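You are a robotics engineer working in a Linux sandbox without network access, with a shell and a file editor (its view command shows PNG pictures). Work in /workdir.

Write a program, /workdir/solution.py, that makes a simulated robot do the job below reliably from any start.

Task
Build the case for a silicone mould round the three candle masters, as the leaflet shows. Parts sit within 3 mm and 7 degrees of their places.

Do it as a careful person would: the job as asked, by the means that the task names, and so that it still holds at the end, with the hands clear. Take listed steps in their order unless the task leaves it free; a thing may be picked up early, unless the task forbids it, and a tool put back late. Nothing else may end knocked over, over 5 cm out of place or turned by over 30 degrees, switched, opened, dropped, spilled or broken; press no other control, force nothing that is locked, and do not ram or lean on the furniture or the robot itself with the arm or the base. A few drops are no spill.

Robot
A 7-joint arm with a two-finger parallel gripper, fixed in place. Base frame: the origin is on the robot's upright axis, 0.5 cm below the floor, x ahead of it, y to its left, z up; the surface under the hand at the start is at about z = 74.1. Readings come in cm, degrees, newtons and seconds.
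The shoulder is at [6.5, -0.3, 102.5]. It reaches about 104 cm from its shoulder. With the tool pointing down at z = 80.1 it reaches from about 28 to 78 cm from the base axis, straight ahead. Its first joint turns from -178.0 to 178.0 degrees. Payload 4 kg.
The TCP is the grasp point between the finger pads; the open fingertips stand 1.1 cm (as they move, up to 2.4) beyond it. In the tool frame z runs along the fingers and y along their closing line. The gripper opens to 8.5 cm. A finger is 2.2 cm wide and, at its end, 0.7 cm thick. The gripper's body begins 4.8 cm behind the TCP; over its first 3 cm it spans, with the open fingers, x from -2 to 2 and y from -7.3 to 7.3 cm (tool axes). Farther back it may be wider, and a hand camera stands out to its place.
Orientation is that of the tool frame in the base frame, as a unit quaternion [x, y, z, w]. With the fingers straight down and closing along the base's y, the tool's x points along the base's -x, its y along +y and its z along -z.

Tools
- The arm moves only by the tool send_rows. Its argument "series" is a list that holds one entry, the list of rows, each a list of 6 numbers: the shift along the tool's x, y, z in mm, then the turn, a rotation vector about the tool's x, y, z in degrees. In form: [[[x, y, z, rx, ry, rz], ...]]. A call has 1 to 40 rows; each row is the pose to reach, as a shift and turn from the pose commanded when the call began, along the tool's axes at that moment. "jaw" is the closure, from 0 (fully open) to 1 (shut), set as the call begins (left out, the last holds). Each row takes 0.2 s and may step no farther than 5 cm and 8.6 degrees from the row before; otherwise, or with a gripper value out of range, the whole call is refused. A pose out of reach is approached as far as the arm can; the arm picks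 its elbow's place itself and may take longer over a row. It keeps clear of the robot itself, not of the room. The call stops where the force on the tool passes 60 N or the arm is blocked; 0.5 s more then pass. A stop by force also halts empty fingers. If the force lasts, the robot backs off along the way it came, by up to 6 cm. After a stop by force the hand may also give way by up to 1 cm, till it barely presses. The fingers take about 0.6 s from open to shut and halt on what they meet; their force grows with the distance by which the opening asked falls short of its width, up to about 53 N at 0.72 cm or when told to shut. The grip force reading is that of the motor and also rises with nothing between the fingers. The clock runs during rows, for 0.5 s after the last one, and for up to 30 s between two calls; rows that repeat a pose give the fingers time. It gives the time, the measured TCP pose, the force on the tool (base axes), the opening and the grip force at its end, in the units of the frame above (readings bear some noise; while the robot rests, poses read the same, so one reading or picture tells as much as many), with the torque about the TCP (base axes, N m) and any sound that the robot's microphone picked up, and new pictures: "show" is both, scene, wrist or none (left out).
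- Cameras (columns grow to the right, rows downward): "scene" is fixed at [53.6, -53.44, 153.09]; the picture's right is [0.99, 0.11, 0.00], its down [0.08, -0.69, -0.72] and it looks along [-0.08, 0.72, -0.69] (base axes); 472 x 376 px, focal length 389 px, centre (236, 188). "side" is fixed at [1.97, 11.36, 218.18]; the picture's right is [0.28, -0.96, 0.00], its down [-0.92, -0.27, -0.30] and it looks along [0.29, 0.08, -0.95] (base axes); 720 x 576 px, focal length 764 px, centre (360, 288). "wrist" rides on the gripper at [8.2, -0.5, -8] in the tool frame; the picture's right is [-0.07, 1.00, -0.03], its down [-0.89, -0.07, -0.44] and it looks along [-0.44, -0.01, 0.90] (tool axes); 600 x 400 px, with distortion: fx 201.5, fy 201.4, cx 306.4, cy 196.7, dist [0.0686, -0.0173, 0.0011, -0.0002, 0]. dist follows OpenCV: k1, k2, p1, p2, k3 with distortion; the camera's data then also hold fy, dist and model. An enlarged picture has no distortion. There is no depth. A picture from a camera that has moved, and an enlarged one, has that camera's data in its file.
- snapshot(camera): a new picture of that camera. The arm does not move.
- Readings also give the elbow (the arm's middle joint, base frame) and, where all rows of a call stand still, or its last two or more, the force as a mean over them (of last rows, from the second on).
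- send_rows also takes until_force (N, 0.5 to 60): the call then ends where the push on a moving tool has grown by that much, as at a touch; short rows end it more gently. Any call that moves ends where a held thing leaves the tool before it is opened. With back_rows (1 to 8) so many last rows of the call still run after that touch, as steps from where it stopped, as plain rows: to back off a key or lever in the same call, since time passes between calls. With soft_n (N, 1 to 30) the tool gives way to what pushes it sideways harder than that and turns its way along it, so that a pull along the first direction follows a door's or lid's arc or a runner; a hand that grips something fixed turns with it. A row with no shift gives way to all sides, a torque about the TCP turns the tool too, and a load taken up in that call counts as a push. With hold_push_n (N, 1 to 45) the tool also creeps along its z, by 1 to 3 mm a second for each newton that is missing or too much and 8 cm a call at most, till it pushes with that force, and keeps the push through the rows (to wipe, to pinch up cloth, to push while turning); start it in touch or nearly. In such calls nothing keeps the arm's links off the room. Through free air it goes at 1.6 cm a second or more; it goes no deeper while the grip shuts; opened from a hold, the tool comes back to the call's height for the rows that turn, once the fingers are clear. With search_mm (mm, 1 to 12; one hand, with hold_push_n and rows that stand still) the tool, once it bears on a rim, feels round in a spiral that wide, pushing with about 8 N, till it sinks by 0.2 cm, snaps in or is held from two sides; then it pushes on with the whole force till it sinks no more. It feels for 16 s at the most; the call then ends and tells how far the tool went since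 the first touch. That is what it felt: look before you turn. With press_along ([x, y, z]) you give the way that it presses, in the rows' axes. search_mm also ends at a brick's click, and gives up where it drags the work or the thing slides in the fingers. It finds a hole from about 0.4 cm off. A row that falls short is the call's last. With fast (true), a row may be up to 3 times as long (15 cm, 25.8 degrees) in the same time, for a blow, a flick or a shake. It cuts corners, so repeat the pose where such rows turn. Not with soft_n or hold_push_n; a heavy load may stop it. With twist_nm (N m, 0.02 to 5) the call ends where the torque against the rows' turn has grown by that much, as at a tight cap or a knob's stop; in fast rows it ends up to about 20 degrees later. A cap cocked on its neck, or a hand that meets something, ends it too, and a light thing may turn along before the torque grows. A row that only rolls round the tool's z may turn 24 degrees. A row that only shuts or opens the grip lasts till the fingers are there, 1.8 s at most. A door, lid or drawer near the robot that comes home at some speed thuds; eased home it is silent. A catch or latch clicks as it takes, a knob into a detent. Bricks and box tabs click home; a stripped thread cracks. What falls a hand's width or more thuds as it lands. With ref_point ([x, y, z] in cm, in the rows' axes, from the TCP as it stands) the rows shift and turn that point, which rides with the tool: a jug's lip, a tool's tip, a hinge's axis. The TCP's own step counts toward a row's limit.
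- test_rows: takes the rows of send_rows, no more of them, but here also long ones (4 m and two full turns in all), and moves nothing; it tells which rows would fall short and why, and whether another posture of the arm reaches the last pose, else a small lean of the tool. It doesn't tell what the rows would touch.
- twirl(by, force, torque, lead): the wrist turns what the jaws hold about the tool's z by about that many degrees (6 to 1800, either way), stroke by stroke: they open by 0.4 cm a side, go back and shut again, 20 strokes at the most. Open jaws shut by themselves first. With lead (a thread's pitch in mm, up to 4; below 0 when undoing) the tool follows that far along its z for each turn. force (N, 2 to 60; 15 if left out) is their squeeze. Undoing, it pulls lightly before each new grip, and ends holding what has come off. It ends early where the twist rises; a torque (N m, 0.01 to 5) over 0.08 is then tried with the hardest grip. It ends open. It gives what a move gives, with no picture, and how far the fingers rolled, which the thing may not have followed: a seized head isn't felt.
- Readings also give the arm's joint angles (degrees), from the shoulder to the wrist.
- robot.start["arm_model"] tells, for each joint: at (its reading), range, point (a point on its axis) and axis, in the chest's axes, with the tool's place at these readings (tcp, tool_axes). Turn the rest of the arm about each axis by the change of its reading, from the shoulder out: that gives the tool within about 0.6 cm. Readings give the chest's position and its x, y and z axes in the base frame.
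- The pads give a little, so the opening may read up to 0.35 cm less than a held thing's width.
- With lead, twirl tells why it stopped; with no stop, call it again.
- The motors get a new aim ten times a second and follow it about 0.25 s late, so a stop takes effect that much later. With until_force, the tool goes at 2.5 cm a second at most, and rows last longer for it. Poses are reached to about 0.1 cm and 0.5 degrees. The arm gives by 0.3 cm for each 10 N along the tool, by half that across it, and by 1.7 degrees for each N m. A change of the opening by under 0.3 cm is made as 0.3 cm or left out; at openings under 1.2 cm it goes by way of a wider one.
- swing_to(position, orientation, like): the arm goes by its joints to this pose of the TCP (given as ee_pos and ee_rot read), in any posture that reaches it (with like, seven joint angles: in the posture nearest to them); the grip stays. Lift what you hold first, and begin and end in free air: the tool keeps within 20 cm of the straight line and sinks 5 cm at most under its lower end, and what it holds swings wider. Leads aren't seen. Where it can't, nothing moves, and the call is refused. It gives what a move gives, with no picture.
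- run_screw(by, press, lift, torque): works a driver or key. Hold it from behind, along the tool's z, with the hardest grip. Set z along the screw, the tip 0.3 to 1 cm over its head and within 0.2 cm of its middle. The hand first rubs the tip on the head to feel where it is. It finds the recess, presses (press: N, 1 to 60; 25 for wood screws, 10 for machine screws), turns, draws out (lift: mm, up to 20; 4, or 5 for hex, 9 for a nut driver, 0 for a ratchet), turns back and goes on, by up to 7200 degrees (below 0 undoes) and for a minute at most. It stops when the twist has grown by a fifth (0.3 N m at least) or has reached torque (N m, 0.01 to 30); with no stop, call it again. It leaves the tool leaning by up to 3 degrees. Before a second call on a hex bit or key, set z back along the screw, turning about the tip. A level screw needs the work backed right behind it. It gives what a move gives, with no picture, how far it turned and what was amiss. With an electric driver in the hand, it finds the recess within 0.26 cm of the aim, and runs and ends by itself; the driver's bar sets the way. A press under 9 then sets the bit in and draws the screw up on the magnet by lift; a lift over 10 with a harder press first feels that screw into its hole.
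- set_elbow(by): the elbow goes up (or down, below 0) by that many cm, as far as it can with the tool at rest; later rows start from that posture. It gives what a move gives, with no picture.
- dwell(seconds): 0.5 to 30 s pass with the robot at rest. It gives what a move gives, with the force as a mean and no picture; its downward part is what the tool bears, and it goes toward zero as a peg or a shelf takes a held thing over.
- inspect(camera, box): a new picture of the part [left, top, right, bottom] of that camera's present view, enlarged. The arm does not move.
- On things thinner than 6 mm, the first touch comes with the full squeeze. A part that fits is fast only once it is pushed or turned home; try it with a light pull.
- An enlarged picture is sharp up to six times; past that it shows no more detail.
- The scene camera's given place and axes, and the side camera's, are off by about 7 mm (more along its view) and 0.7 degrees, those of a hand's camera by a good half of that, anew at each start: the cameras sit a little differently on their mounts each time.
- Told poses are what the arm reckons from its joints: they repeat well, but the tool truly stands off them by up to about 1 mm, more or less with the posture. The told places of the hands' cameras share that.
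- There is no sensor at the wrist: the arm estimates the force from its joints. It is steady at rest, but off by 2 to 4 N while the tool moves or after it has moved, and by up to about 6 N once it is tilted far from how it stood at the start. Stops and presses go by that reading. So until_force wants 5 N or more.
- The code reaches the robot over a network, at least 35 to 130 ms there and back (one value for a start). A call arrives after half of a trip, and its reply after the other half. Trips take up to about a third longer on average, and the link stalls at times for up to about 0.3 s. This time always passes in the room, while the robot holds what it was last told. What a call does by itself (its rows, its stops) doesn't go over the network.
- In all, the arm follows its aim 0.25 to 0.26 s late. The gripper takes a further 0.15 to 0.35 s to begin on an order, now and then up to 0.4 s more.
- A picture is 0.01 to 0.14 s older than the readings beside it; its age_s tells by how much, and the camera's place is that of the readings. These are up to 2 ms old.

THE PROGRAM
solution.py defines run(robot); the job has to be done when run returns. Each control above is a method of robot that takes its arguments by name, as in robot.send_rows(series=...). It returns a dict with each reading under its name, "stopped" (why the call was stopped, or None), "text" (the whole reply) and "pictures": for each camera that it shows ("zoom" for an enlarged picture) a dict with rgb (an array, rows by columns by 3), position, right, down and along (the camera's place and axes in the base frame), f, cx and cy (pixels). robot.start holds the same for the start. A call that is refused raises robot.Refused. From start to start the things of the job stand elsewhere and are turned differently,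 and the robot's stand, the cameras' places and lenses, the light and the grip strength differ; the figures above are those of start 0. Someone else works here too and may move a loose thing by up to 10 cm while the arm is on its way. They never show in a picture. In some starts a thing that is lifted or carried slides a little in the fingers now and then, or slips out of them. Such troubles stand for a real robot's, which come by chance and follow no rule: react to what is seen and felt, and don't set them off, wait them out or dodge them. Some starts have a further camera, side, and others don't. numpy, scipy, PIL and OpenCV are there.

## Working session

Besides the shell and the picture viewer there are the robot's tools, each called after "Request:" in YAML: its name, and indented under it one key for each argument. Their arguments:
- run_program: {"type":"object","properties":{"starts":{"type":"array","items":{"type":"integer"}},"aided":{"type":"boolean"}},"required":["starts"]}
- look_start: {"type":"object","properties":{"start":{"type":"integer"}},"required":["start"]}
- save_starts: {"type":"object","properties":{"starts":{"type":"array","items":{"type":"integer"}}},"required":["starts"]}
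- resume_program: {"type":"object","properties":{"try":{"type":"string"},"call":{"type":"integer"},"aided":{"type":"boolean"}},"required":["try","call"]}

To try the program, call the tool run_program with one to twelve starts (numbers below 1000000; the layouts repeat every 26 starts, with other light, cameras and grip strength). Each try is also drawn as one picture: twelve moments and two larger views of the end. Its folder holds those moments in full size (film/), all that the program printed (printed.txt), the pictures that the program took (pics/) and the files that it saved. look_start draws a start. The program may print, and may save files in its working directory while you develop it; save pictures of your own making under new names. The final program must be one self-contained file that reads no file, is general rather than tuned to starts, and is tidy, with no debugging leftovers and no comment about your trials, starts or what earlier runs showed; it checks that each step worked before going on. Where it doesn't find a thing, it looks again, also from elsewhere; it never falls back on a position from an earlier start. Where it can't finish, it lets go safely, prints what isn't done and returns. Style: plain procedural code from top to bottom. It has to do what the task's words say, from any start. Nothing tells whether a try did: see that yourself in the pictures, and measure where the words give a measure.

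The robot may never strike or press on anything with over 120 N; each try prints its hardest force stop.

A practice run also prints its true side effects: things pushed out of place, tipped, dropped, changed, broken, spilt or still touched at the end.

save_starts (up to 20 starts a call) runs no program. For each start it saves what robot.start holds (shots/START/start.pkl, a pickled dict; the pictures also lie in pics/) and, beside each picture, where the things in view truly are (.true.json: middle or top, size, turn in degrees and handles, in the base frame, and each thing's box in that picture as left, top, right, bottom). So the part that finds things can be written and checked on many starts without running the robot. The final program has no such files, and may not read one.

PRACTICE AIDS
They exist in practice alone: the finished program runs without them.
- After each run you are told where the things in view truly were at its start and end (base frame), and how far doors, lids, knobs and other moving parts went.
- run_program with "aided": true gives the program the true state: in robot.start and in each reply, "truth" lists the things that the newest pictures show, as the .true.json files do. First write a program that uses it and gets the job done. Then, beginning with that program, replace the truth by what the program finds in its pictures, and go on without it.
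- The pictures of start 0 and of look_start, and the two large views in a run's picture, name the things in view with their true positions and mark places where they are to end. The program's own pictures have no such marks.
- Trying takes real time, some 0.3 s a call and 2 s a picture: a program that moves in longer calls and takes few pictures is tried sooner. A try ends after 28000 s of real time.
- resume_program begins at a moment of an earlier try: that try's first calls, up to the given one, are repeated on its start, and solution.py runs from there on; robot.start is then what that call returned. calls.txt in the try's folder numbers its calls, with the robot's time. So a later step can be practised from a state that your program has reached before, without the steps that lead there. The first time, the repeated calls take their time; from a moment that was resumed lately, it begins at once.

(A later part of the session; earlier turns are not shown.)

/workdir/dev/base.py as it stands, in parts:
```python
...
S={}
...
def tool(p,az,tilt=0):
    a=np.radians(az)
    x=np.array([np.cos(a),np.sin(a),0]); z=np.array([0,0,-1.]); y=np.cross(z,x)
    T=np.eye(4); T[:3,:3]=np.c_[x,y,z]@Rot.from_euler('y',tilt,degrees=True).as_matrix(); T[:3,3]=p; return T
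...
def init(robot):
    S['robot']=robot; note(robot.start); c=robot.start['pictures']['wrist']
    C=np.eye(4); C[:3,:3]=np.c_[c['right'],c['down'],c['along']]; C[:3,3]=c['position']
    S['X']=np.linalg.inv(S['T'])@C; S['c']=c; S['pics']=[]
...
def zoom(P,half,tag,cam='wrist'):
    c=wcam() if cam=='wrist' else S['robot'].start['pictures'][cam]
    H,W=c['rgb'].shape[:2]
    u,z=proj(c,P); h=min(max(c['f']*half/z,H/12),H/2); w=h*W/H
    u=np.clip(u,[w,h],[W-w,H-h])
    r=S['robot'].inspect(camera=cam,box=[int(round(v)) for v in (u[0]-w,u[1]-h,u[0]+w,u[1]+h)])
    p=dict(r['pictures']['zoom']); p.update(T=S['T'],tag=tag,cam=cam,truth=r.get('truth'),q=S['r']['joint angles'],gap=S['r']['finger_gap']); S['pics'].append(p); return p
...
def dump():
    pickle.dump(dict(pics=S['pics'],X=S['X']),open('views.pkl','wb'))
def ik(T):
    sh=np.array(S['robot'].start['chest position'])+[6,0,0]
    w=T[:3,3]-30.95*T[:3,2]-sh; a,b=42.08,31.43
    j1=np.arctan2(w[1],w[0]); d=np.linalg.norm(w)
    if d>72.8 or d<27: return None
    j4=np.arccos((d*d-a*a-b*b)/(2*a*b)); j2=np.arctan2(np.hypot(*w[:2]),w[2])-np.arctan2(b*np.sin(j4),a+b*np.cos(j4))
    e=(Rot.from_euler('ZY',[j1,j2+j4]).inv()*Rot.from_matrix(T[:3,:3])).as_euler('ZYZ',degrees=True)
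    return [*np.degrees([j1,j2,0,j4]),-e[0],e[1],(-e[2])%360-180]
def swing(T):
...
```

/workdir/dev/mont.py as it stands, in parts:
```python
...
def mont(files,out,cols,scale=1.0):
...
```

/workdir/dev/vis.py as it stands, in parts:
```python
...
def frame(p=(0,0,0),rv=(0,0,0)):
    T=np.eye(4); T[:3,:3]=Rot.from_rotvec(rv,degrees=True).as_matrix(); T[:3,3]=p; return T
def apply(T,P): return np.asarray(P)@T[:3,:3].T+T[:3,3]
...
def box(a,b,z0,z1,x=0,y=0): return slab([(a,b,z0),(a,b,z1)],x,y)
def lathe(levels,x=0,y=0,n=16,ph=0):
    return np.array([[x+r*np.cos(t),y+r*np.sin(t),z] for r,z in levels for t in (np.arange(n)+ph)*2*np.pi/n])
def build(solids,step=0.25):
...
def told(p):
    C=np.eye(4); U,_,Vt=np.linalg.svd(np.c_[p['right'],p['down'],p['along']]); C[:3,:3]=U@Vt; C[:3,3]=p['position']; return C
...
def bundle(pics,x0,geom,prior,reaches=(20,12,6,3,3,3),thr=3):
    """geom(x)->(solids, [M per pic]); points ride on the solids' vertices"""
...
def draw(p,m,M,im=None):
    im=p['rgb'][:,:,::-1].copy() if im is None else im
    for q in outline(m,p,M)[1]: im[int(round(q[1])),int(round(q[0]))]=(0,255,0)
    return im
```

View /workdir/pics/m1.png

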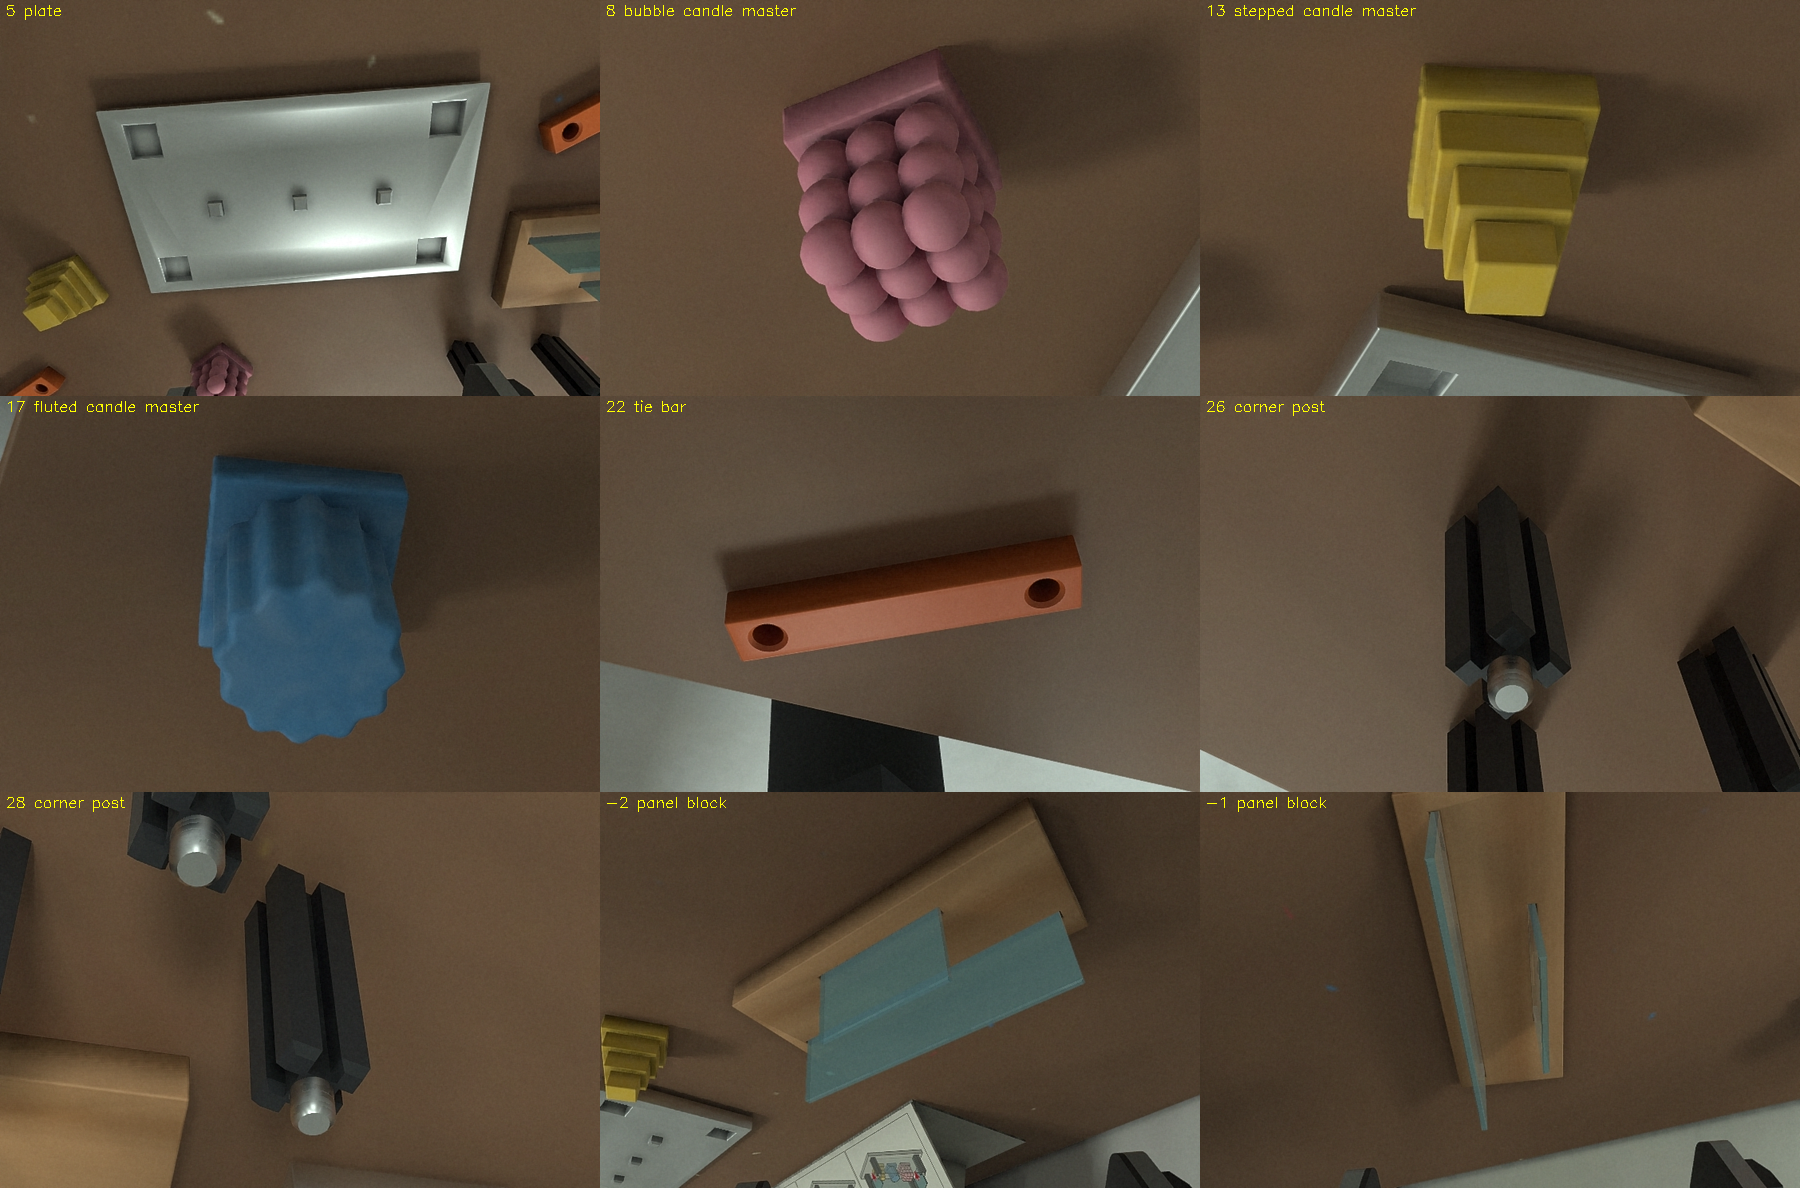

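```bash
cd /workdir; cat > dev/geo.py <<'E'
import sys,pickle; sys.path.insert(0,'dev')
from vis import *; from mont import mont
np.set_printoptions(precision=3,suppress=True,linewidth=150)
A=pickle.load(open('runs/004_start0/views.pkl','rb'))['pics']+pickle.load(open('runs/006_start0/views.pkl','rb'))['pics']
P=[p for p in A if p['tag']=='plate']; Cs=[told(p) for p in P]
def geom(x):
    T=frame(x[:3],[0,0,x[3]]); Dd=frame(x[6:9],x[9:12])
    return [box(x[4],x[5],-0.03,0)],[np.linalg.inv(C@Dd)@T for C in Cs]
x,R,_=bundle(P,[61.6,24.4,75.6,-54.5,13.1,7.1,-.28,-.2,-.8,0,.3,.7],geom,np.ones(12)*10,reaches=(12,6,3,3))
print(x); print([round(float(np.median(np.abs(r))),2) for r in R])
Dd=frame(x[6:9],x[9:12]); s=x[4]/12.5; print('s',s,x[5]/s)
sph=[(np.cos(a),np.sin(a)) for a in np.radians([-75,-45,-15,15,45,75])]
mods={
'bubble candle master':([42.5,21.5,74.05,72],[2.2,1.0,1.35,.78,.8,1.8,4.55],lambda g:[box(g[0],g[0],0,g[1])]+[lathe([(g[3]*c,g[5]+k/2*(g[6]-g[5])+g[4]*sn) for c,sn in sph],i*g[2],j*g[2],12) for i in(-1,0,1) for j in(-1,0,1) for k in range(3)]),
'stepped candle master':([44.5,37,74.05,-37],[2.2,1.3,1.8,2.6,1.35,3.9,.95,5.3],lambda g:[box(g[0],g[0],0,g[1])]+[box(g[2*k],g[2*k],0.1,g[2*k+1]) for k in(1,2,3)]),
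'fluted candle master':([14.5,56.3,74.05,-39],[2.2,1.0,1.8,1.75,5.35],lambda g:[box(g[0],g[0],0,g[1]),lathe([(g[2],.9),(g[3],g[4])],n=24)]),
'tie bar':([27.7,37.9,74.05,-23],[6.3,1.05,1.65],lambda g:[box(g[0],g[1],0,g[2])]),
'corner post':([56.6,1.8,74.05,-69],[1.05,.28,.48,7.2,7.7,.48,.36,8.4,8.85],lambda g:[np.array([[i*a,j*b,z] for w,z in[(g[1],0),(g[1],g[3]),(g[2],g[4])] for a in(w,g[0]) for b in(w,g[0])]) for i in(-1,1) for j in(-1,1)]+[box(.45,.45,0,7),lathe([(g[5],7),(g[5],g[7]),(g[6],g[8])])]),
'panel block':([41.3,58.9,74.05,-69],[11,4.2,2.1],lambda g:[box(g[0],g[1],0,g[2])]),
'panel block ':([43.4,59.7,74.05,-69],[9.9,.21,2.1,7.3],lambda g:[box(g[0],g[1],g[2],g[3])]),
'panel block  ':([39.1,58,74.05,-69],[4.4,.21,2.1,7.3],lambda g:[box(g[0],g[1],g[2],g[3])]),
}
ims=[]
for n,(p0,g0,f) in mods.items():
    P=[p for p in A if p['tag']==n.strip()]
    if 'fluted' in n: P=P[2:]
    Cs=[told(p)@Dd for p in P]
    geom=lambda x:(f(x[4:]),[np.linalg.inv(C)@frame(x[:3],[0,0,x[3]]) for C in Cs])
    pr=np.ones(4+len(g0))*3
    if 'panel' in n: pr[2]=.01
    x,R,_=bundle(P,p0+g0,geom,pr,reaches=(12,8,6,3,3))
    print(n,x[:4],x[4:],'/s',x[4:]/s,[round(float(np.median(np.abs(r))),2) for r in R])
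    sol,Ms=geom(x); m=build(sol,0.1); ims+=[draw(P[k],m,Ms[k]) for k in (-2,)]
mont(ims[:1]+ims[2:3]+ims[4:5]+ims[6:7],'pics/m1.png',2,1)
E
time python3 dev/geo.py
```

```text
[ 61.593  24.393  75.676 -54.504  13.121   7.087  -0.265  -0.234  -0.921  -0.126   0.266   0.648]
[0.08, 0.15, 0.19, 0.11, 0.32, 0.15, 0.09, 0.14, 0.14, 0.23, 0.15, 0.09, 0.24, 0.16, 0.11, 0.16, 0.13, 0.66, 0.18]
s 1.049655366905414 6.751851252940087
bubble candle master [42.534 21.548 74.083 71.696] [2.193 1.165 1.336 0.84  0.807 1.882 4.549] /s [2.089 1.11  1.273 0.8   0.769 1.793 4.334] [0.45, 0.79, 0.29, 0.87, 0.48, 0.33, 0.34, 0.98]
stepped candle master [ 44.538  37.033  74.112 -37.353] [2.202 1.142 1.807 2.522 1.39  3.874 0.967 5.236] /s [2.098 1.088 1.722 2.403 1.325 3.691 0.921 4.989] [0.4, 0.23, 0.51, 0.91, 0.55, 1.01, 0.18]
fluted candle master [ 14.495  56.368  74.082 -39.65 ] [2.196 1.139 1.991 1.989 5.236] /s [2.093 1.085 1.897 1.895 4.989] [0.45, 0.68, 0.26, 0.37]
tie bar [ 27.746  37.921  74.086 -23.801] [6.287 1.041 1.561] /s [5.99  0.991 1.487] [0.36, 0.32, 0.78, 0.52, 0.47, 0.15, 0.74, 0.24]
corner post [ 56.653   1.879  74.112 -69.451] [1.019 0.242 1.319 7.406 7.527 0.523 0.37  8.55  8.814] /s [0.971 0.231 1.256 7.055 7.171 0.498 0.352 8.146 8.397] [0.92, 0.22, 1.0, 1.09, 1.44, 0.68, 0.62]
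panel block [ 41.303  58.9    74.051 -69.049] [11.021  4.194  2.039] /s [10.5    3.996  1.943] [0.12, 0.07]
panel block  [ 43.443  59.691  74.05  -69.083] [9.938 0.195 1.947 7.279] /s [9.467 0.185 1.855 6.934] [0.08, 0.11]
panel block   [ 38.944  57.959  74.05  -69.054] [ 4.441 -0.027  1.875  7.211] /s [ 4.231 -0.026  1.786  6.87 ] [0.08, 0.22]
real	0m7.177s
user	0m10.604s
sys	0m0.520s
```

View /workdir/pics/m1.png

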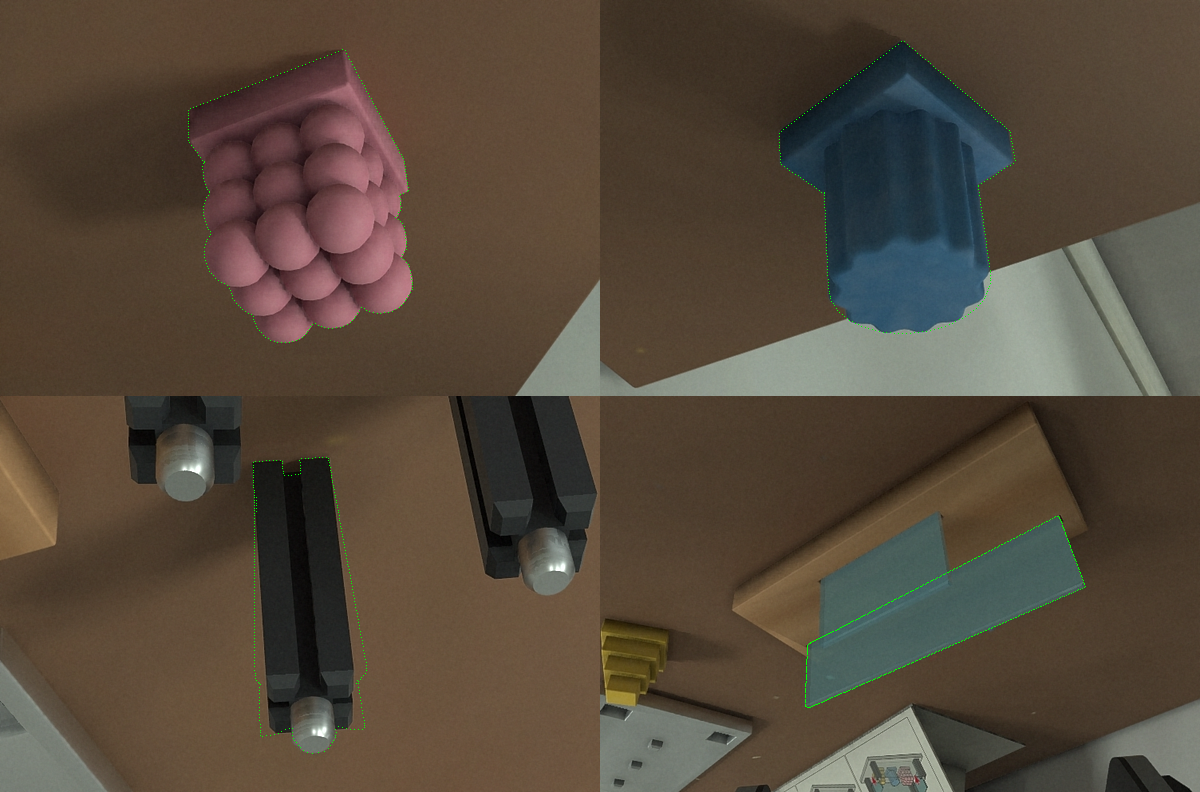

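```bash
cd /workdir; cat > dev/truth.py <<'E'
import json,glob,numpy as np
def things(s):
    T={}
    for f in glob.glob(f'/workdir/shots/{s}/pics/*.true.json'):
        for t in json.load(open(f))['things']: T[(t['name'],tuple(t['centre']))]=t
    return list(T.values())
E
python3 - <<'E'
import sys; sys.path.insert(0,'dev')
from truth import *
Z={}
for s in range(26):
    for t in {t['name']:t for t in things(s)}.values(): Z.setdefault(t['name'],{})[s]=t['size']
    if s==24: print([t for t in things(s) if t['name']=='leaflet'])
for n,v in Z.items():
    print(n,np.mean([[v[s][0]/Z['mould case plate'][s][0]*25,v[s][1]/Z['mould case plate'][s][0]*25,v[s][2]/Z['corner post'][s][2]*8.5] for s in v],0).round(3),np.std([[v[s][0]/Z['mould case plate'][s][0]*25,v[s][1]/Z['mould case plate'][s][0]*25,v[s][2]/Z['corner post'][s][2]*8.5] for s in v],0).round(3))
print([len(json.load(open(f'shots/{s}/pics/000_scene.true.json'))['things']) for s in range(26)])
for s in range(26):
    L=things(s)
    print(s,[(round(np.hypot(t['centre'][0]-6,t['centre'][1])),round((t['yaw']-np.degrees(np.arctan2(t['centre'][1],t['centre'][0]-6))+90)%180-90)) for t in L if 'wall' in t['name']],[(t['name'][:3],round(np.hypot(t['centre'][0]-6,t['centre'][1])),round((t['yaw']-np.degrees(np.arctan2(t['centre'][1],t['centre'][0]-6)))%180-90)) for t in L if 'panel' not in t['name'] and np.hypot(t['centre'][0]-6,t['centre'][1])>72])
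E
python3 - <<'E'
import re
src=open('/workdir/dev/geo.py').read()
src=src.replace("ims=[]","""mods={'corner post':([56.65,1.88,74.08,-69.4],[1.03,.28,.5,7.1,7.55,.52,.37,8.5,8.85,1.0],lambda g:[np.array([[i*a,j*b,z] for w,o,z in[(g[1],g[0],0),(g[1],g[0],g[3]),(g[2],g[9],g[4])] for a in(w,o) for b in(w,o)]) for i in(-1,1) for j in(-1,1)]+[box(.45,.45,0,7),lathe([(g[5],7),(g[5],g[7]),(g[6],g[8])])])}
ims=[]""").replace("pr=np.ones(4+len(g0))*3","pr=np.ones(4+len(g0))*.05;pr[:4]=1").replace("reaches=(12,8,6,3,3)","reaches=(4,4,3,3)").replace("for k in (-2,)","for k in (1,2,4,6)").replace("ims[:1]+ims[2:3]+ims[4:5]+ims[6:7],'pics/m1.png',2,1","[(np.clip(i[40:380,200:400]/160.,0,1)**.6*255).astype('uint8') for i in ims],'pics/m1.png',4,2")
exec(src)
E
```

```text
[{'name': 'leaflet', 'centre': [59.5, 58.3, 78.5], 'size': [38.0, 18.6, 24.7], 'yaw': -41.0, 'tilt': 0, 'foot_top_z': [66.2, 90.8], 'box': [242, 25, 383, 168]}]
mould case plate [25.    13.493  2.412] [0.    0.034 0.025]
corner post [2.001 2.001 8.5  ] [0.03 0.03 0.  ]
bubble candle master [4.202 4.202 5.106] [0.031 0.031 0.035]
fluted candle master [4.202 4.202 5.208] [0.031 0.031 0.036]
stepped candle master [4.202 4.202 5.106] [0.031 0.031 0.035]
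long wall panel [18.897  0.408  6.39 ] [0.034 0.031 0.026]
short wall panel [8.4   0.408 6.39 ] [0.024 0.031 0.026]
tie bar [ 2.001 12.     1.596] [0.03  0.023 0.028]
panel block [20.989  7.996  2.004] [0.031 0.028 0.027]
leaflet [38.462 18.826 28.76 ] [0. 0. 0.]
[15, 15, 15, 15, 15, 15, 15, 15, 15, 15, 15, 14, 14, 15, 14, 14, 15, 15, 14, 15, 15, 15, 14, 15, 16, 15]
0 [(70, 53), (67, 51), (69, -53), (65, -51)] [('tie', 75, -34)]
1 [(67, 81), (63, 81), (66, -63), (63, -61)] [('tie', 72, -79)]
2 [(75, 27), (73, 24), (75, -59), (72, -58)] [('ste', 74, -49)]
3 [(75, -85), (71, -85), (69, -60), (65, -58)] []
4 [(71, 57), (67, 55), (73, -82), (68, -81)] [('cor', 75, 60), ('bub', 84, -17)]
5 [(58, 37), (56, 33), (73, -71), (69, -70)] []
6 [(63, 41), (60, 37), (65, -64), (60, -62)] [('flu', 78, -14)]
7 [(70, 62), (67, 61), (75, -88), (72, -88)] [('bub', 88, -30)]
8 [(60, 42), (58, 39), (76, -66), (73, -64)] []
9 [(64, 42), (61, 39), (64, -63), (60, -62)] [('flu', 84, 31), ('tie', 76, 69)]
10 [(78, 62), (74, 60), (70, -84), (66, -84)] []
11 [(67, 28), (65, 24), (72, -67), (68, -66)] []
12 [(80, 57), (77, 56), (71, -64), (67, -63)] [('flu', 73, 61)]
13 [(63, 59), (59, 57), (76, -72), (72, -71)] []
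14 [(81, 62), (77, 61), (68, -60), (65, -59)] [('bub', 85, -21)]
15 [(73, 34), (71, 32), (67, -81), (63, -80)] [('tie', 81, 27)]
16 [(71, 30), (69, 27), (68, -70), (64, -68)] [('cor', 74, -43)]
17 [(71, 78), (67, 78), (59, -74), (55, -73)] [('ste', 75, 44)]
18 [(79, 64), (75, 63), (76, -67), (72, -66)] []
19 [(64, 67), (60, 65), (58, -43), (55, -39)] [('ste', 75, -51)]
20 [(77, 77), (72, 76), (68, -70), (64, -68)] [('bub', 78, 30)]
21 [(62, 52), (59, 49), (60, -42), (57, -39)] [('bub', 81, 64)]
22 [(62, 62), (58, 59), (68, -47), (65, -44)] [('tie', 84, -45)]
23 [(72, 32), (69, 28), (68, -79), (63, -78)] [('tie', 86, -75)]
24 [(60, 66), (56, 64), (72, -84), (68, -84)] [('tie', 81, 47), ('lea', 79, 2)]
25 [(61, 61), (57, 59), (66, -75), (62, -74)] [('flu', 72, -45), ('tie', 84, -68)]
[ 61.593  24.393  75.676 -54.504  13.121   7.087  -0.265  -0.234  -0.921  -0.126   0.266   0.648]
[0.08, 0.15, 0.19, 0.11, 0.32, 0.15, 0.09, 0.14, 0.14, 0.23, 0.15, 0.09, 0.24, 0.16, 0.11, 0.16, 0.13, 0.66, 0.18]
s 1.049655366905414 6.751851252940087
corner post [ 56.651   1.875  74.18  -69.173] [1.055 0.255 0.502 7.159 7.613 0.535 0.341 8.503 8.781 0.986] /s [1.005 0.243 0.479 6.82  7.253 0.51  0.324 8.101 8.365 0.939] [0.45, 0.38, 0.47, 1.46, 2.42, 0.73, 0.22]
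```

View /workdir/pics/m1.png

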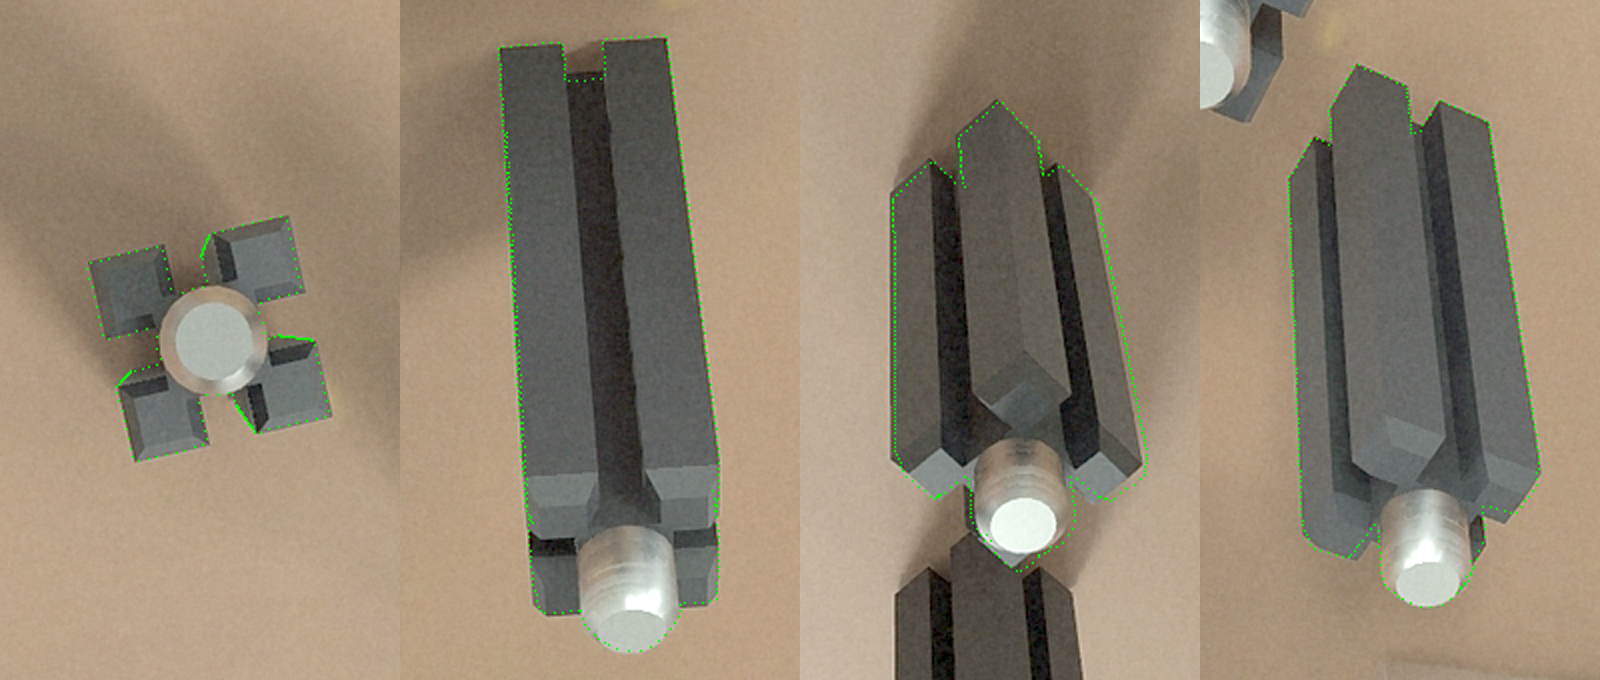

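```bash
cd /workdir
python3 - <<'E'
import sys,pickle; sys.path.insert(0,'dev')
from truth import *; from vis import *; from mont import mont
ims=[]
for s in list(range(28))+[52]:
    st=pickle.load(open(f'shots/{s}/start.pkl','rb')); c=st['pictures']['scene']; L=things(s)
    pl=[t for t in L if 'plate' in t['name']][0]; zt=pl['foot_top_z'][0]
    z=st['ee_pos'][2]-30; P=c['position']+c['along']*(z-c['position'][2])/c['along'][2]
    az=lambda p:np.degrees(np.arctan2(p[1],p[0]-6)); a=az(P); A=[az(t['centre']) for t in L]
    T=np.eye(4); T[:3,:3]=Rot.from_quat(st['ee_rot']).as_matrix(); T[:3,3]=st['ee_pos']; w=st['pictures']['wrist']; X=np.linalg.inv(T)@told(w)
    print(s,'dz %.0f aim az %.0f r %.0f | plate az %.0f r %.0f | range %.0f %.0f hand %.0f'%(st['ee_pos'][2]-zt,a,np.hypot(P[0]-6,P[1]),az(pl['centre'])-a,np.hypot(pl['centre'][0]-6,pl['centre'][1]),min(A)-a,max(A)-a,az(st['ee_pos'])-a),X[:3,3].round(1),X[:3,2].round(2),w['f'],c['f'],st['chest position'][2])
D=pickle.load(open('runs/004_start0/views.pkl','rb'))['pics']
for i in (27,31):
    p=D[i]; im=cv2.resize((np.clip(p['rgb'][:,:,::-1]/200.,0,1)**.7*255).astype('uint8'),None,fx=1.5,fy=1.5); M=np.linalg.inv(told(p))@p['T']
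    for x in range(-8,14,2):
        for z in range(-24,4,2):
            u=pix(p,apply(M,np.array([[x,0,z]])))[0]*1.5; cv2.circle(im,(int(u[0]),int(u[1])),2 if x%10==0 or z%10==0 else 1,(0,255,0) if x and z else (0,0,255),-1)
    ims.append(im)
mont(ims,'pics/m1.png',2,1)
E
```

```text
0 dz 27 aim az 39 r 49 | plate az -16 r 61 | range -56 42 hand 21 [ 8.1 -0.5 -8. ] [-0.44 -0.01  0.9 ] 201.5 389.4 102.48
1 dz 32 aim az 42 r 46 | plate az 1 r 62 | range -40 35 hand -9 [ 8.4 -0.  -8.2] [-0.41 -0.05  0.91] 243.4 373.5 102.49
2 dz 27 aim az 41 r 61 | plate az -7 r 64 | range -46 34 hand 31 [ 8.4  0.  -8.1] [-0.49 -0.03  0.87] 209.1 411.8 102.48
3 dz 35 aim az 35 r 51 | plate az -11 r 58 | range -43 41 hand -20 [ 8.3  0.4 -8.3] [-0.49  0.02  0.87] 211.0 423.5 102.47
4 dz 26 aim az 59 r 61 | plate az -11 r 60 | range -50 35 hand -19 [ 7.7 -0.3 -8.3] [-0.5  -0.04  0.86] 219.5 516.5 102.49
5 dz 30 aim az 29 r 50 | plate az -4 r 63 | range -48 46 hand 5 [ 7.8 -0.2 -8. ] [-0.48 -0.05  0.88] 221.6 343.6 102.48
6 dz 29 aim az 62 r 48 | plate az 0 r 49 | range -55 51 hand 44 [ 8.3  0.3 -7.9] [-0.39  0.02  0.92] 207.9 456.2 102.49
7 dz 32 aim az 45 r 53 | plate az -2 r 61 | range -41 31 hand 46 [ 8.4 -0.3 -8.2] [-0.39 -0.02  0.92] 207.6 391.0 102.47
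8 dz 33 aim az 26 r 53 | plate az 4 r 51 | range -39 49 hand 40 [ 8.2  0.4 -8. ] [-0.4  -0.01  0.91] 212.0 516.5 102.48
9 dz 27 aim az 38 r 55 | plate az 1 r 57 | range -48 38 hand 15 [ 7.7 -0.  -8. ] [-0.42  0.01  0.91] 198.7 398.1 102.48
10 dz 27 aim az 40 r 57 | plate az -2 r 58 | range -48 41 hand 7 [ 7.4 -0.3 -7.7] [-0.47 -0.01  0.88] 177.4 379.8 102.49
11 dz 34 aim az 41 r 48 | plate az 8 r 42 | range -41 59 hand -29 [ 8.   0.3 -7.9] [-0.44  0.06  0.9 ] 222.5 391.4 102.49
12 dz 32 aim az 65 r 54 | plate az -2 r 65 | range -46 31 hand 29 [ 7.6 -0.  -7.8] [-0.47 -0.04  0.88] 226.4 401.0 102.48
13 dz 24 aim az 40 r 61 | plate az -3 r 55 | range -49 35 hand 33 [ 7.6 -0.2 -7.8] [-0.37 -0.02  0.93] 206.2 447.2 102.48
14 dz 35 aim az 62 r 45 | plate az -4 r 63 | range -42 30 hand -50 [ 8.   0.4 -8. ] [-0.49  0.02  0.87] 219.6 410.2 102.47
15 dz 35 aim az 54 r 63 | plate az 4 r 60 | range -38 43 hand -39 [ 7.6 -0.4 -8.1] [-0.48  0.03  0.88] 182.2 476.7 102.49
16 dz 25 aim az 54 r 59 | plate az -3 r 54 | range -46 27 hand 27 [ 8.  -0.2 -8.3] [-0.41 -0.01  0.91] 192.3 379.2 102.47
17 dz 26 aim az 50 r 57 | plate az 0 r 58 | range -41 46 hand 26 [ 8.1 -0.1 -7.9] [-0.49  0.01  0.87] 197.5 421.1 102.47
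18 dz 33 aim az 62 r 51 | plate az -11 r 58 | range -41 32 hand -37 [ 8.   0.1 -8.4] [-0.35 -0.06  0.93] 209.4 421.4 102.48
19 dz 35 aim az 25 r 36 | plate az -2 r 47 | range -53 46 hand -36 [ 7.6  0.4 -7.9] [-0.48 -0.04  0.88] 204.7 418.8 102.48
20 dz 30 aim az 42 r 49 | plate az -0 r 56 | range -38 34 hand -15 [ 8.2 -0.  -8. ] [-0.49  0.01  0.87] 210.1 355.2 102.48
21 dz 27 aim az 50 r 37 | plate az -10 r 51 | range -42 40 hand -27 [ 8.1 -0.4 -8. ] [-0.45  0.05  0.89] 214.8 410.8 102.48
22 dz 30 aim az 35 r 54 | plate az -8 r 46 | range -40 46 hand -36 [ 7.5 -0.4 -8.2] [-0.44 -0.04  0.9 ] 250.3 373.5 102.48
23 dz 35 aim az 7 r 56 | plate az -1 r 44 | range -40 55 hand 28 [ 8.   0.6 -8.1] [-0.37  0.04  0.93] 201.0 413.0 102.48
24 dz 29 aim az 34 r 48 | plate az 5 r 56 | range -42 39 hand 27 [ 7.9  0.2 -7.7] [-0.4  -0.02  0.91] 196.6 426.3 102.47
25 dz 34 aim az 13 r 62 | plate az -3 r 57 | range -44 40 hand 41 [ 8.4  0.1 -8.4] [-0.46  0.01  0.89] 188.1 405.7 102.49
26 dz 30 aim az 34 r 49 | plate az -10 r 61 | range -51 47 hand 9 [ 8.3 -0.2 -8.1] [-0.36  0.04  0.93] 219.1 349.5 102.47
27 dz 31 aim az 43 r 46 | plate az -0 r 62 | range -41 35 hand -47 [ 8.2  0.4 -7.8] [-0.46  0.03  0.89] 172.0 362.1 102.48
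52 dz 24 aim az 37 r 62 | plate az -13 r 61 | range -54 44 hand 27 [ 7.6  0.4 -8.1] [-0.35  0.02  0.93] 197.1 425.0 102.47
```

View /workdir/pics/m1.png

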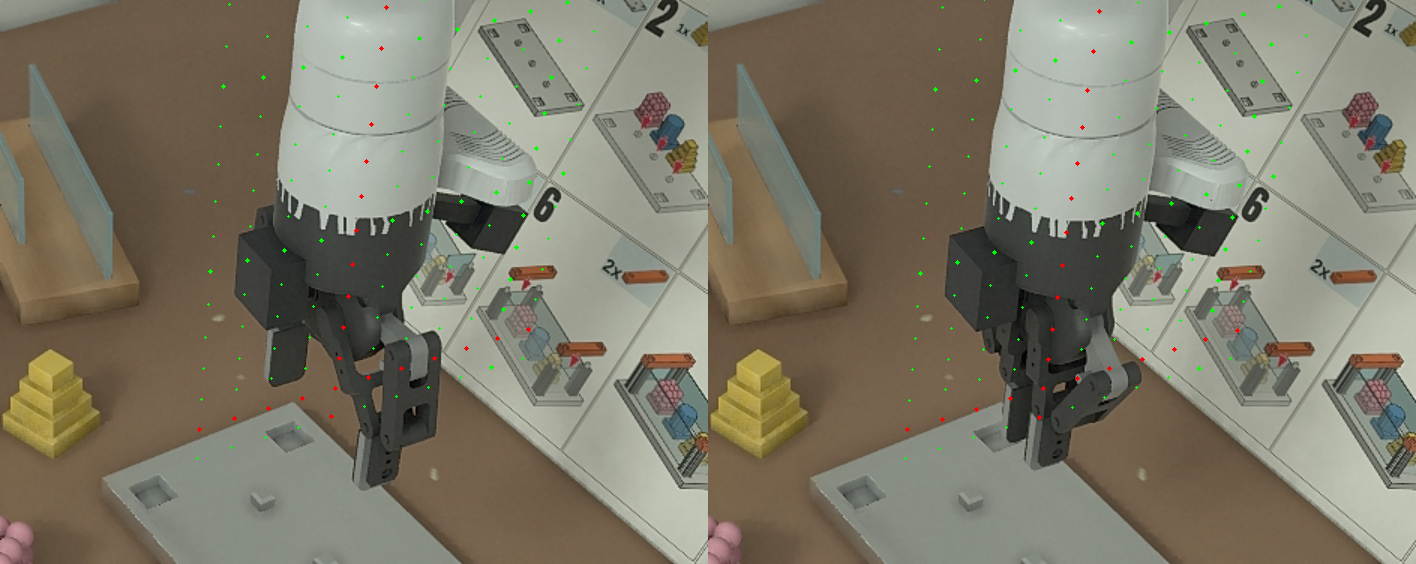

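```bash
cd /workdir; mkdir -p src
cat > src/10_head.py <<'E'
"""Builds the mould case: masters, corner posts, long panels, short panels, tie bars.

Parts are found by colour in the hand camera's pictures, and their poses are
measured by fitting solid models to the picture edges. Lengths are in cm, angles
in degrees and poses are 4 x 4 matrices. A part's origin is the middle of its foot.
"""
from itertools import product
from types import SimpleNamespace

import cv2
import numpy as np
from numpy.linalg import inv, norm
from scipy import ndimage
from scipy.spatial import ConvexHull
from scipy.spatial.transform import Rotation

E
cat > src/20_geometry.py <<'E'
MASTERS = ("bubble", "fluted", "stepped")
PANELS = ("long", "short")

# Proportions of the kit. Its scale across and its scale upright are measured.
PLATE_TOP, PEG_TOP, SOCKET_FLOOR = 1.6, 2.4, 0.6
POST_SHOULDER, POST_TOP = 7.3, 8.5
PEG_PITCH, POST_X, POST_Y = 6.0, 10.0, 4.75
SLOT_FLOOR, SLOT_Y, BLOCK_TOP = 0.57, 2.2, 2.0

# The arm's links, and the longest stretch from shoulder to wrist that is used.
UPPER_ARM, FOREARM, HAND_LENGTH, STRETCH = 42.08, 31.43, 30.95, 72.9
FULL_GAP = 8.53
FINGERS_DOWN = np.diag([1.0, -1.0, -1.0, 1.0])


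# ---------------------------------------------------------------- poses

def frame(shift=(0, 0, 0), turn=(0, 0, 0)):
    pose = np.eye(4)
    pose[:3, :3] = cv2.Rodrigues(np.radians(np.array(turn, float)))[0]
    pose[:3, 3] = shift
    return pose


def upright(place, yaw):
    return frame(place, (0, 0, yaw))


def hand_pose(place, yaw, tilt=0.0, lean=0.0):
    """Fingers down with the camera towards yaw, then turned about the tool's y and x."""
    return upright(place, yaw) @ FINGERS_DOWN @ frame(turn=(0, tilt, 0)) @ frame(turn=(lean, 0, 0))


def raised(pose, by):
    return frame((0, 0, by)) @ pose


def moved(pose, points):
    return np.asarray(points, float) @ pose[:3, :3].T + pose[:3, 3]


def turn_of(pose):
    return Rotation.from_matrix(pose[:3, :3]).as_rotvec(degrees=True)


def heading(vector):
    return np.degrees(np.arctan2(vector[1], vector[0]))


def direction(yaw):
    return np.array([np.cos(np.radians(yaw)), np.sin(np.radians(yaw)), 0.0])


def between(first, last, share):
    step = inv(first) @ last
    return first @ frame(step[:3, 3] * share, turn_of(step) * share)


# ---------------------------------------------------------------- shapes

def cuboid(xs, ys, zs):
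    return np.array(list(product(xs, ys, zs)), float)


def brick(half_x, half_y, low, high):
    return cuboid((-half_x, half_x), (-half_y, half_y), (low, high))


def lathed(rings, x=0.0, y=0.0, sides=16):
    return np.array([radius * direction(360 * k / sides) + (x, y, z)
                     for radius, z in rings for k in range(sides)])


def make_shape(solids, spacing):
    """A union of convex solids: their faces, and points along their edges."""
    faces, first_face, rows = [], [], []
    for corners in solids:
        hull = ConvexHull(corners)
        planes = hull.equations
        first_face.append(len(faces))
        faces.extend(np.unique(planes.round(6) + 0.0, axis=0))
        for i, k in product(range(len(planes)), range(3)):
            j = hull.neighbors[i, k]
            if j > i and planes[i, :3] @ planes[j, :3] < 0.9999:
                a, b = corners[np.delete(hull.simplices[i], k)]
                count = max(1, round(norm(b - a) / spacing))
                rows += [[a + (b - a) * (n + 0.5) / count, (b - a) / count, planes[i, :3], planes[j, :3]]
                         for n in range(count)]
    points, steps, left, right = np.array(rows).transpose(1, 0, 2)
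    corners = np.vstack(solids)
    return SimpleNamespace(solids=solids, faces=np.array(faces), first_face=first_face, points=points,
                           steps=steps, left=left, right=right, low=corners.min(0), high=corners.max(0),
                           box=cuboid(*zip(corners.min(0), corners.max(0))))


def make_shapes():
    plinth = brick(2.1, 2.1, 0, 1.1)
    ball = [(0.8 * np.cos(a), 0.77 * np.sin(a)) for a in np.radians(range(-75, 76, 30))]
    balls = [lathed([(r, z + level) for r, z in ball], x, y, 12)
             for x, y, level in product((-1.275, 0, 1.275), (-1.275, 0, 1.275), (1.8, 3.07, 4.34))
             if x or y or level > 4]
    steps = [brick(half, half, 0.1, top) for half, top in ((1.72, 2.4), (1.32, 3.7), (0.92, 5.0))]
    rib = np.vstack([cuboid((0.25, 1), (0.25, 1), (0, 6.85)), cuboid((0.4, 0.88), (0.4, 0.88), [POST_SHOULDER])])
    ribs = [rib * (i, j, 1) for i, j in product((-1, 1), (-1, 1))]
    pin = lathed([(0.5, 7.0), (0.5, 8.15), (0.33, POST_TOP - 0.05)])
    sheet = np.vstack([cuboid((-19, 19), (0, 0.3), [0]), cuboid((-19, 19), (18.3, 18.6), [24.7])])
    return {
        "plate": make_shape([brick(12.5, 6.75, PLATE_TOP - 0.09, PLATE_TOP - 0.06)], 0.25),
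        "bubble": make_shape([plinth] + balls, 0.2),
        "fluted": make_shape([plinth, lathed([(1.9, 0.9), (1.9, 5.0)], sides=24)], 0.2),
        "stepped": make_shape([plinth] + steps, 0.2),
        "post": make_shape(ribs + [brick(0.5, 0.5, 0, 7.0), pin], 0.15),
        "long": make_shape([brick(9.45, 0.2, 0, 6.37)], 0.2),
        "short": make_shape([brick(4.2, 0.2, 0, 6.37)], 0.15),
        "tie": make_shape([brick(6.0, 1.0, 0.03, 1.55)], 0.2),
        "block": make_shape([brick(10.5, 4.0, 0, BLOCK_TOP - 0.06)], 0.4),
        "leaflet": make_shape([sheet], 0.8),
    }


def fingertip(gap):
    """How far the fingertips stand beyond the TCP at this opening."""
    return np.sqrt(5.75 ** 2 - (gap / 2 - 0.55) ** 2) - 3.3


def hand_boxes(gap):
    """Low and high corners of the boxes that enclose the hand, in the tool frame."""
    tip, y = fingertip(gap), gap / 2
    finger = np.array([[(-1.1, y, tip - 1.0), (1.1, y + 0.9, tip)],
                       [(-1.1, y, tip - 3.8), (1.1, y + 1.45, tip - 1.0)],
                       [(-2.0, y, tip - 6.2), (2.0, y + 3.2, tip - 3.8)],
                       [(-2.0, 0.0, -10.0), (2.0, max(y + 3.2, 6.5), min(tip - 6.2, -4.8))]])
    other = np.sort(finger * (1, -1, 1), axis=1)
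    body = np.array([[(-3.8, -4.4, -12.0), (3.8, 4.4, -6.2)],
                     [(-4.7, -4.7, -34.0), (4.7, 4.7, -10.0)],
                     [(-6.6, -2.5, -13.0), (-3.0, 2.5, -5.8)],
                     [(4.0, -2.6, -14.0), (11.5, 2.6, -6.7)],
                     [(4.0, -4.8, -19.0), (10.0, 4.8, -12.0)]])
    return np.concatenate([finger, other, body])


E
cat > dev/mk.sh <<'E'
#!/bin/bash
cd /workdir; cat src/*.py "$@" > solution.py; python3 -m py_compile solution.py && wc -l solution.py
E
chmod +x dev/mk.sh
cat dev/base.py - > solution.py <<'E'
def shot(box,tag):
    r=S['robot'].inspect(camera='wrist',box=box)
    p=dict(r['pictures']['zoom']); p.update(T=S['T'],tag=tag,cam='wrist',truth=r.get('truth'),gap=S['r']['finger_gap']); S['pics'].append(p)
def run(robot):
    init(robot); t0=time.time()
    tr=robot.start['truth']
    pl=[t for t in tr if 'plate' in t['name']][0]; P=np.array(pl['centre']); zt=pl['foot_top_z'][0]
    c=robot.start['pictures']['scene']; z0=S['T'][2,3]
    A=c['position']+c['along']*(z0-30-c['position'][2])/c['along'][2]; a=np.degrees(np.arctan2(A[1],A[0]-6))
    at=lambda a,r,z:[6+r*np.cos(np.radians(a)),r*np.sin(np.radians(a)),z]
    for d in (-10,10):
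        swing(tool(at(a+d,52,z0),a+d-90)); shot([60,0,540,320],'first')
    a=np.degrees(np.arctan2(P[1],P[0]-6))
    for d in (42,25,8,-8,-25,-42):
        swing(tool(at(a+d,54,zt+31),a+d-90)); shot([90,0,510,280],'survey')
    # rolled views of the plate
    for az,tilt,lean,off,hh in [(-135,0,0,(0,0),30),(-90,0,25,(-3,8),30),(-90,0,-15,(-10,-8),28),(0,22,0,(0,0),24),(90,0,-25,(-3,-8),30),(135,0,0,(-6,6),33)]:
        T=tool([0,0,0],a+az,tilt); T[:3,:3]=T[:3,:3]@Rot.from_euler('x',lean,degrees=True).as_matrix()
        T[:3,3]=P+Rot.from_euler('z',a,degrees=True).apply([*off,hh])-(T@S['X'])[:3,3]
        for k in range(20):
            if ik(T) is None: T[:3,3]-=Rot.from_euler('z',a,degrees=True).apply([1,0,0])
        if swing(T): zoom(P,15,'plate')
    dump(); print(time.time()-t0)
E
sed -i "s/^    print('sw t=.*$/    if r['stopped']: print(r['stopped'])/" solution.py
python3 - <<'E'
import numpy as np
from scipy.spatial.transform import Rotation as Rot
exec(open('/workdir/dev/base.py').read())
T=tool([0,0,0],-90); print(T[:3,:3]@Rot.from_euler('x',25,degrees=True).as_matrix()@[0,0,1])
E
```

```text
[ 4.22618262e-01  2.58779051e-17 -9.06307787e-01]
```

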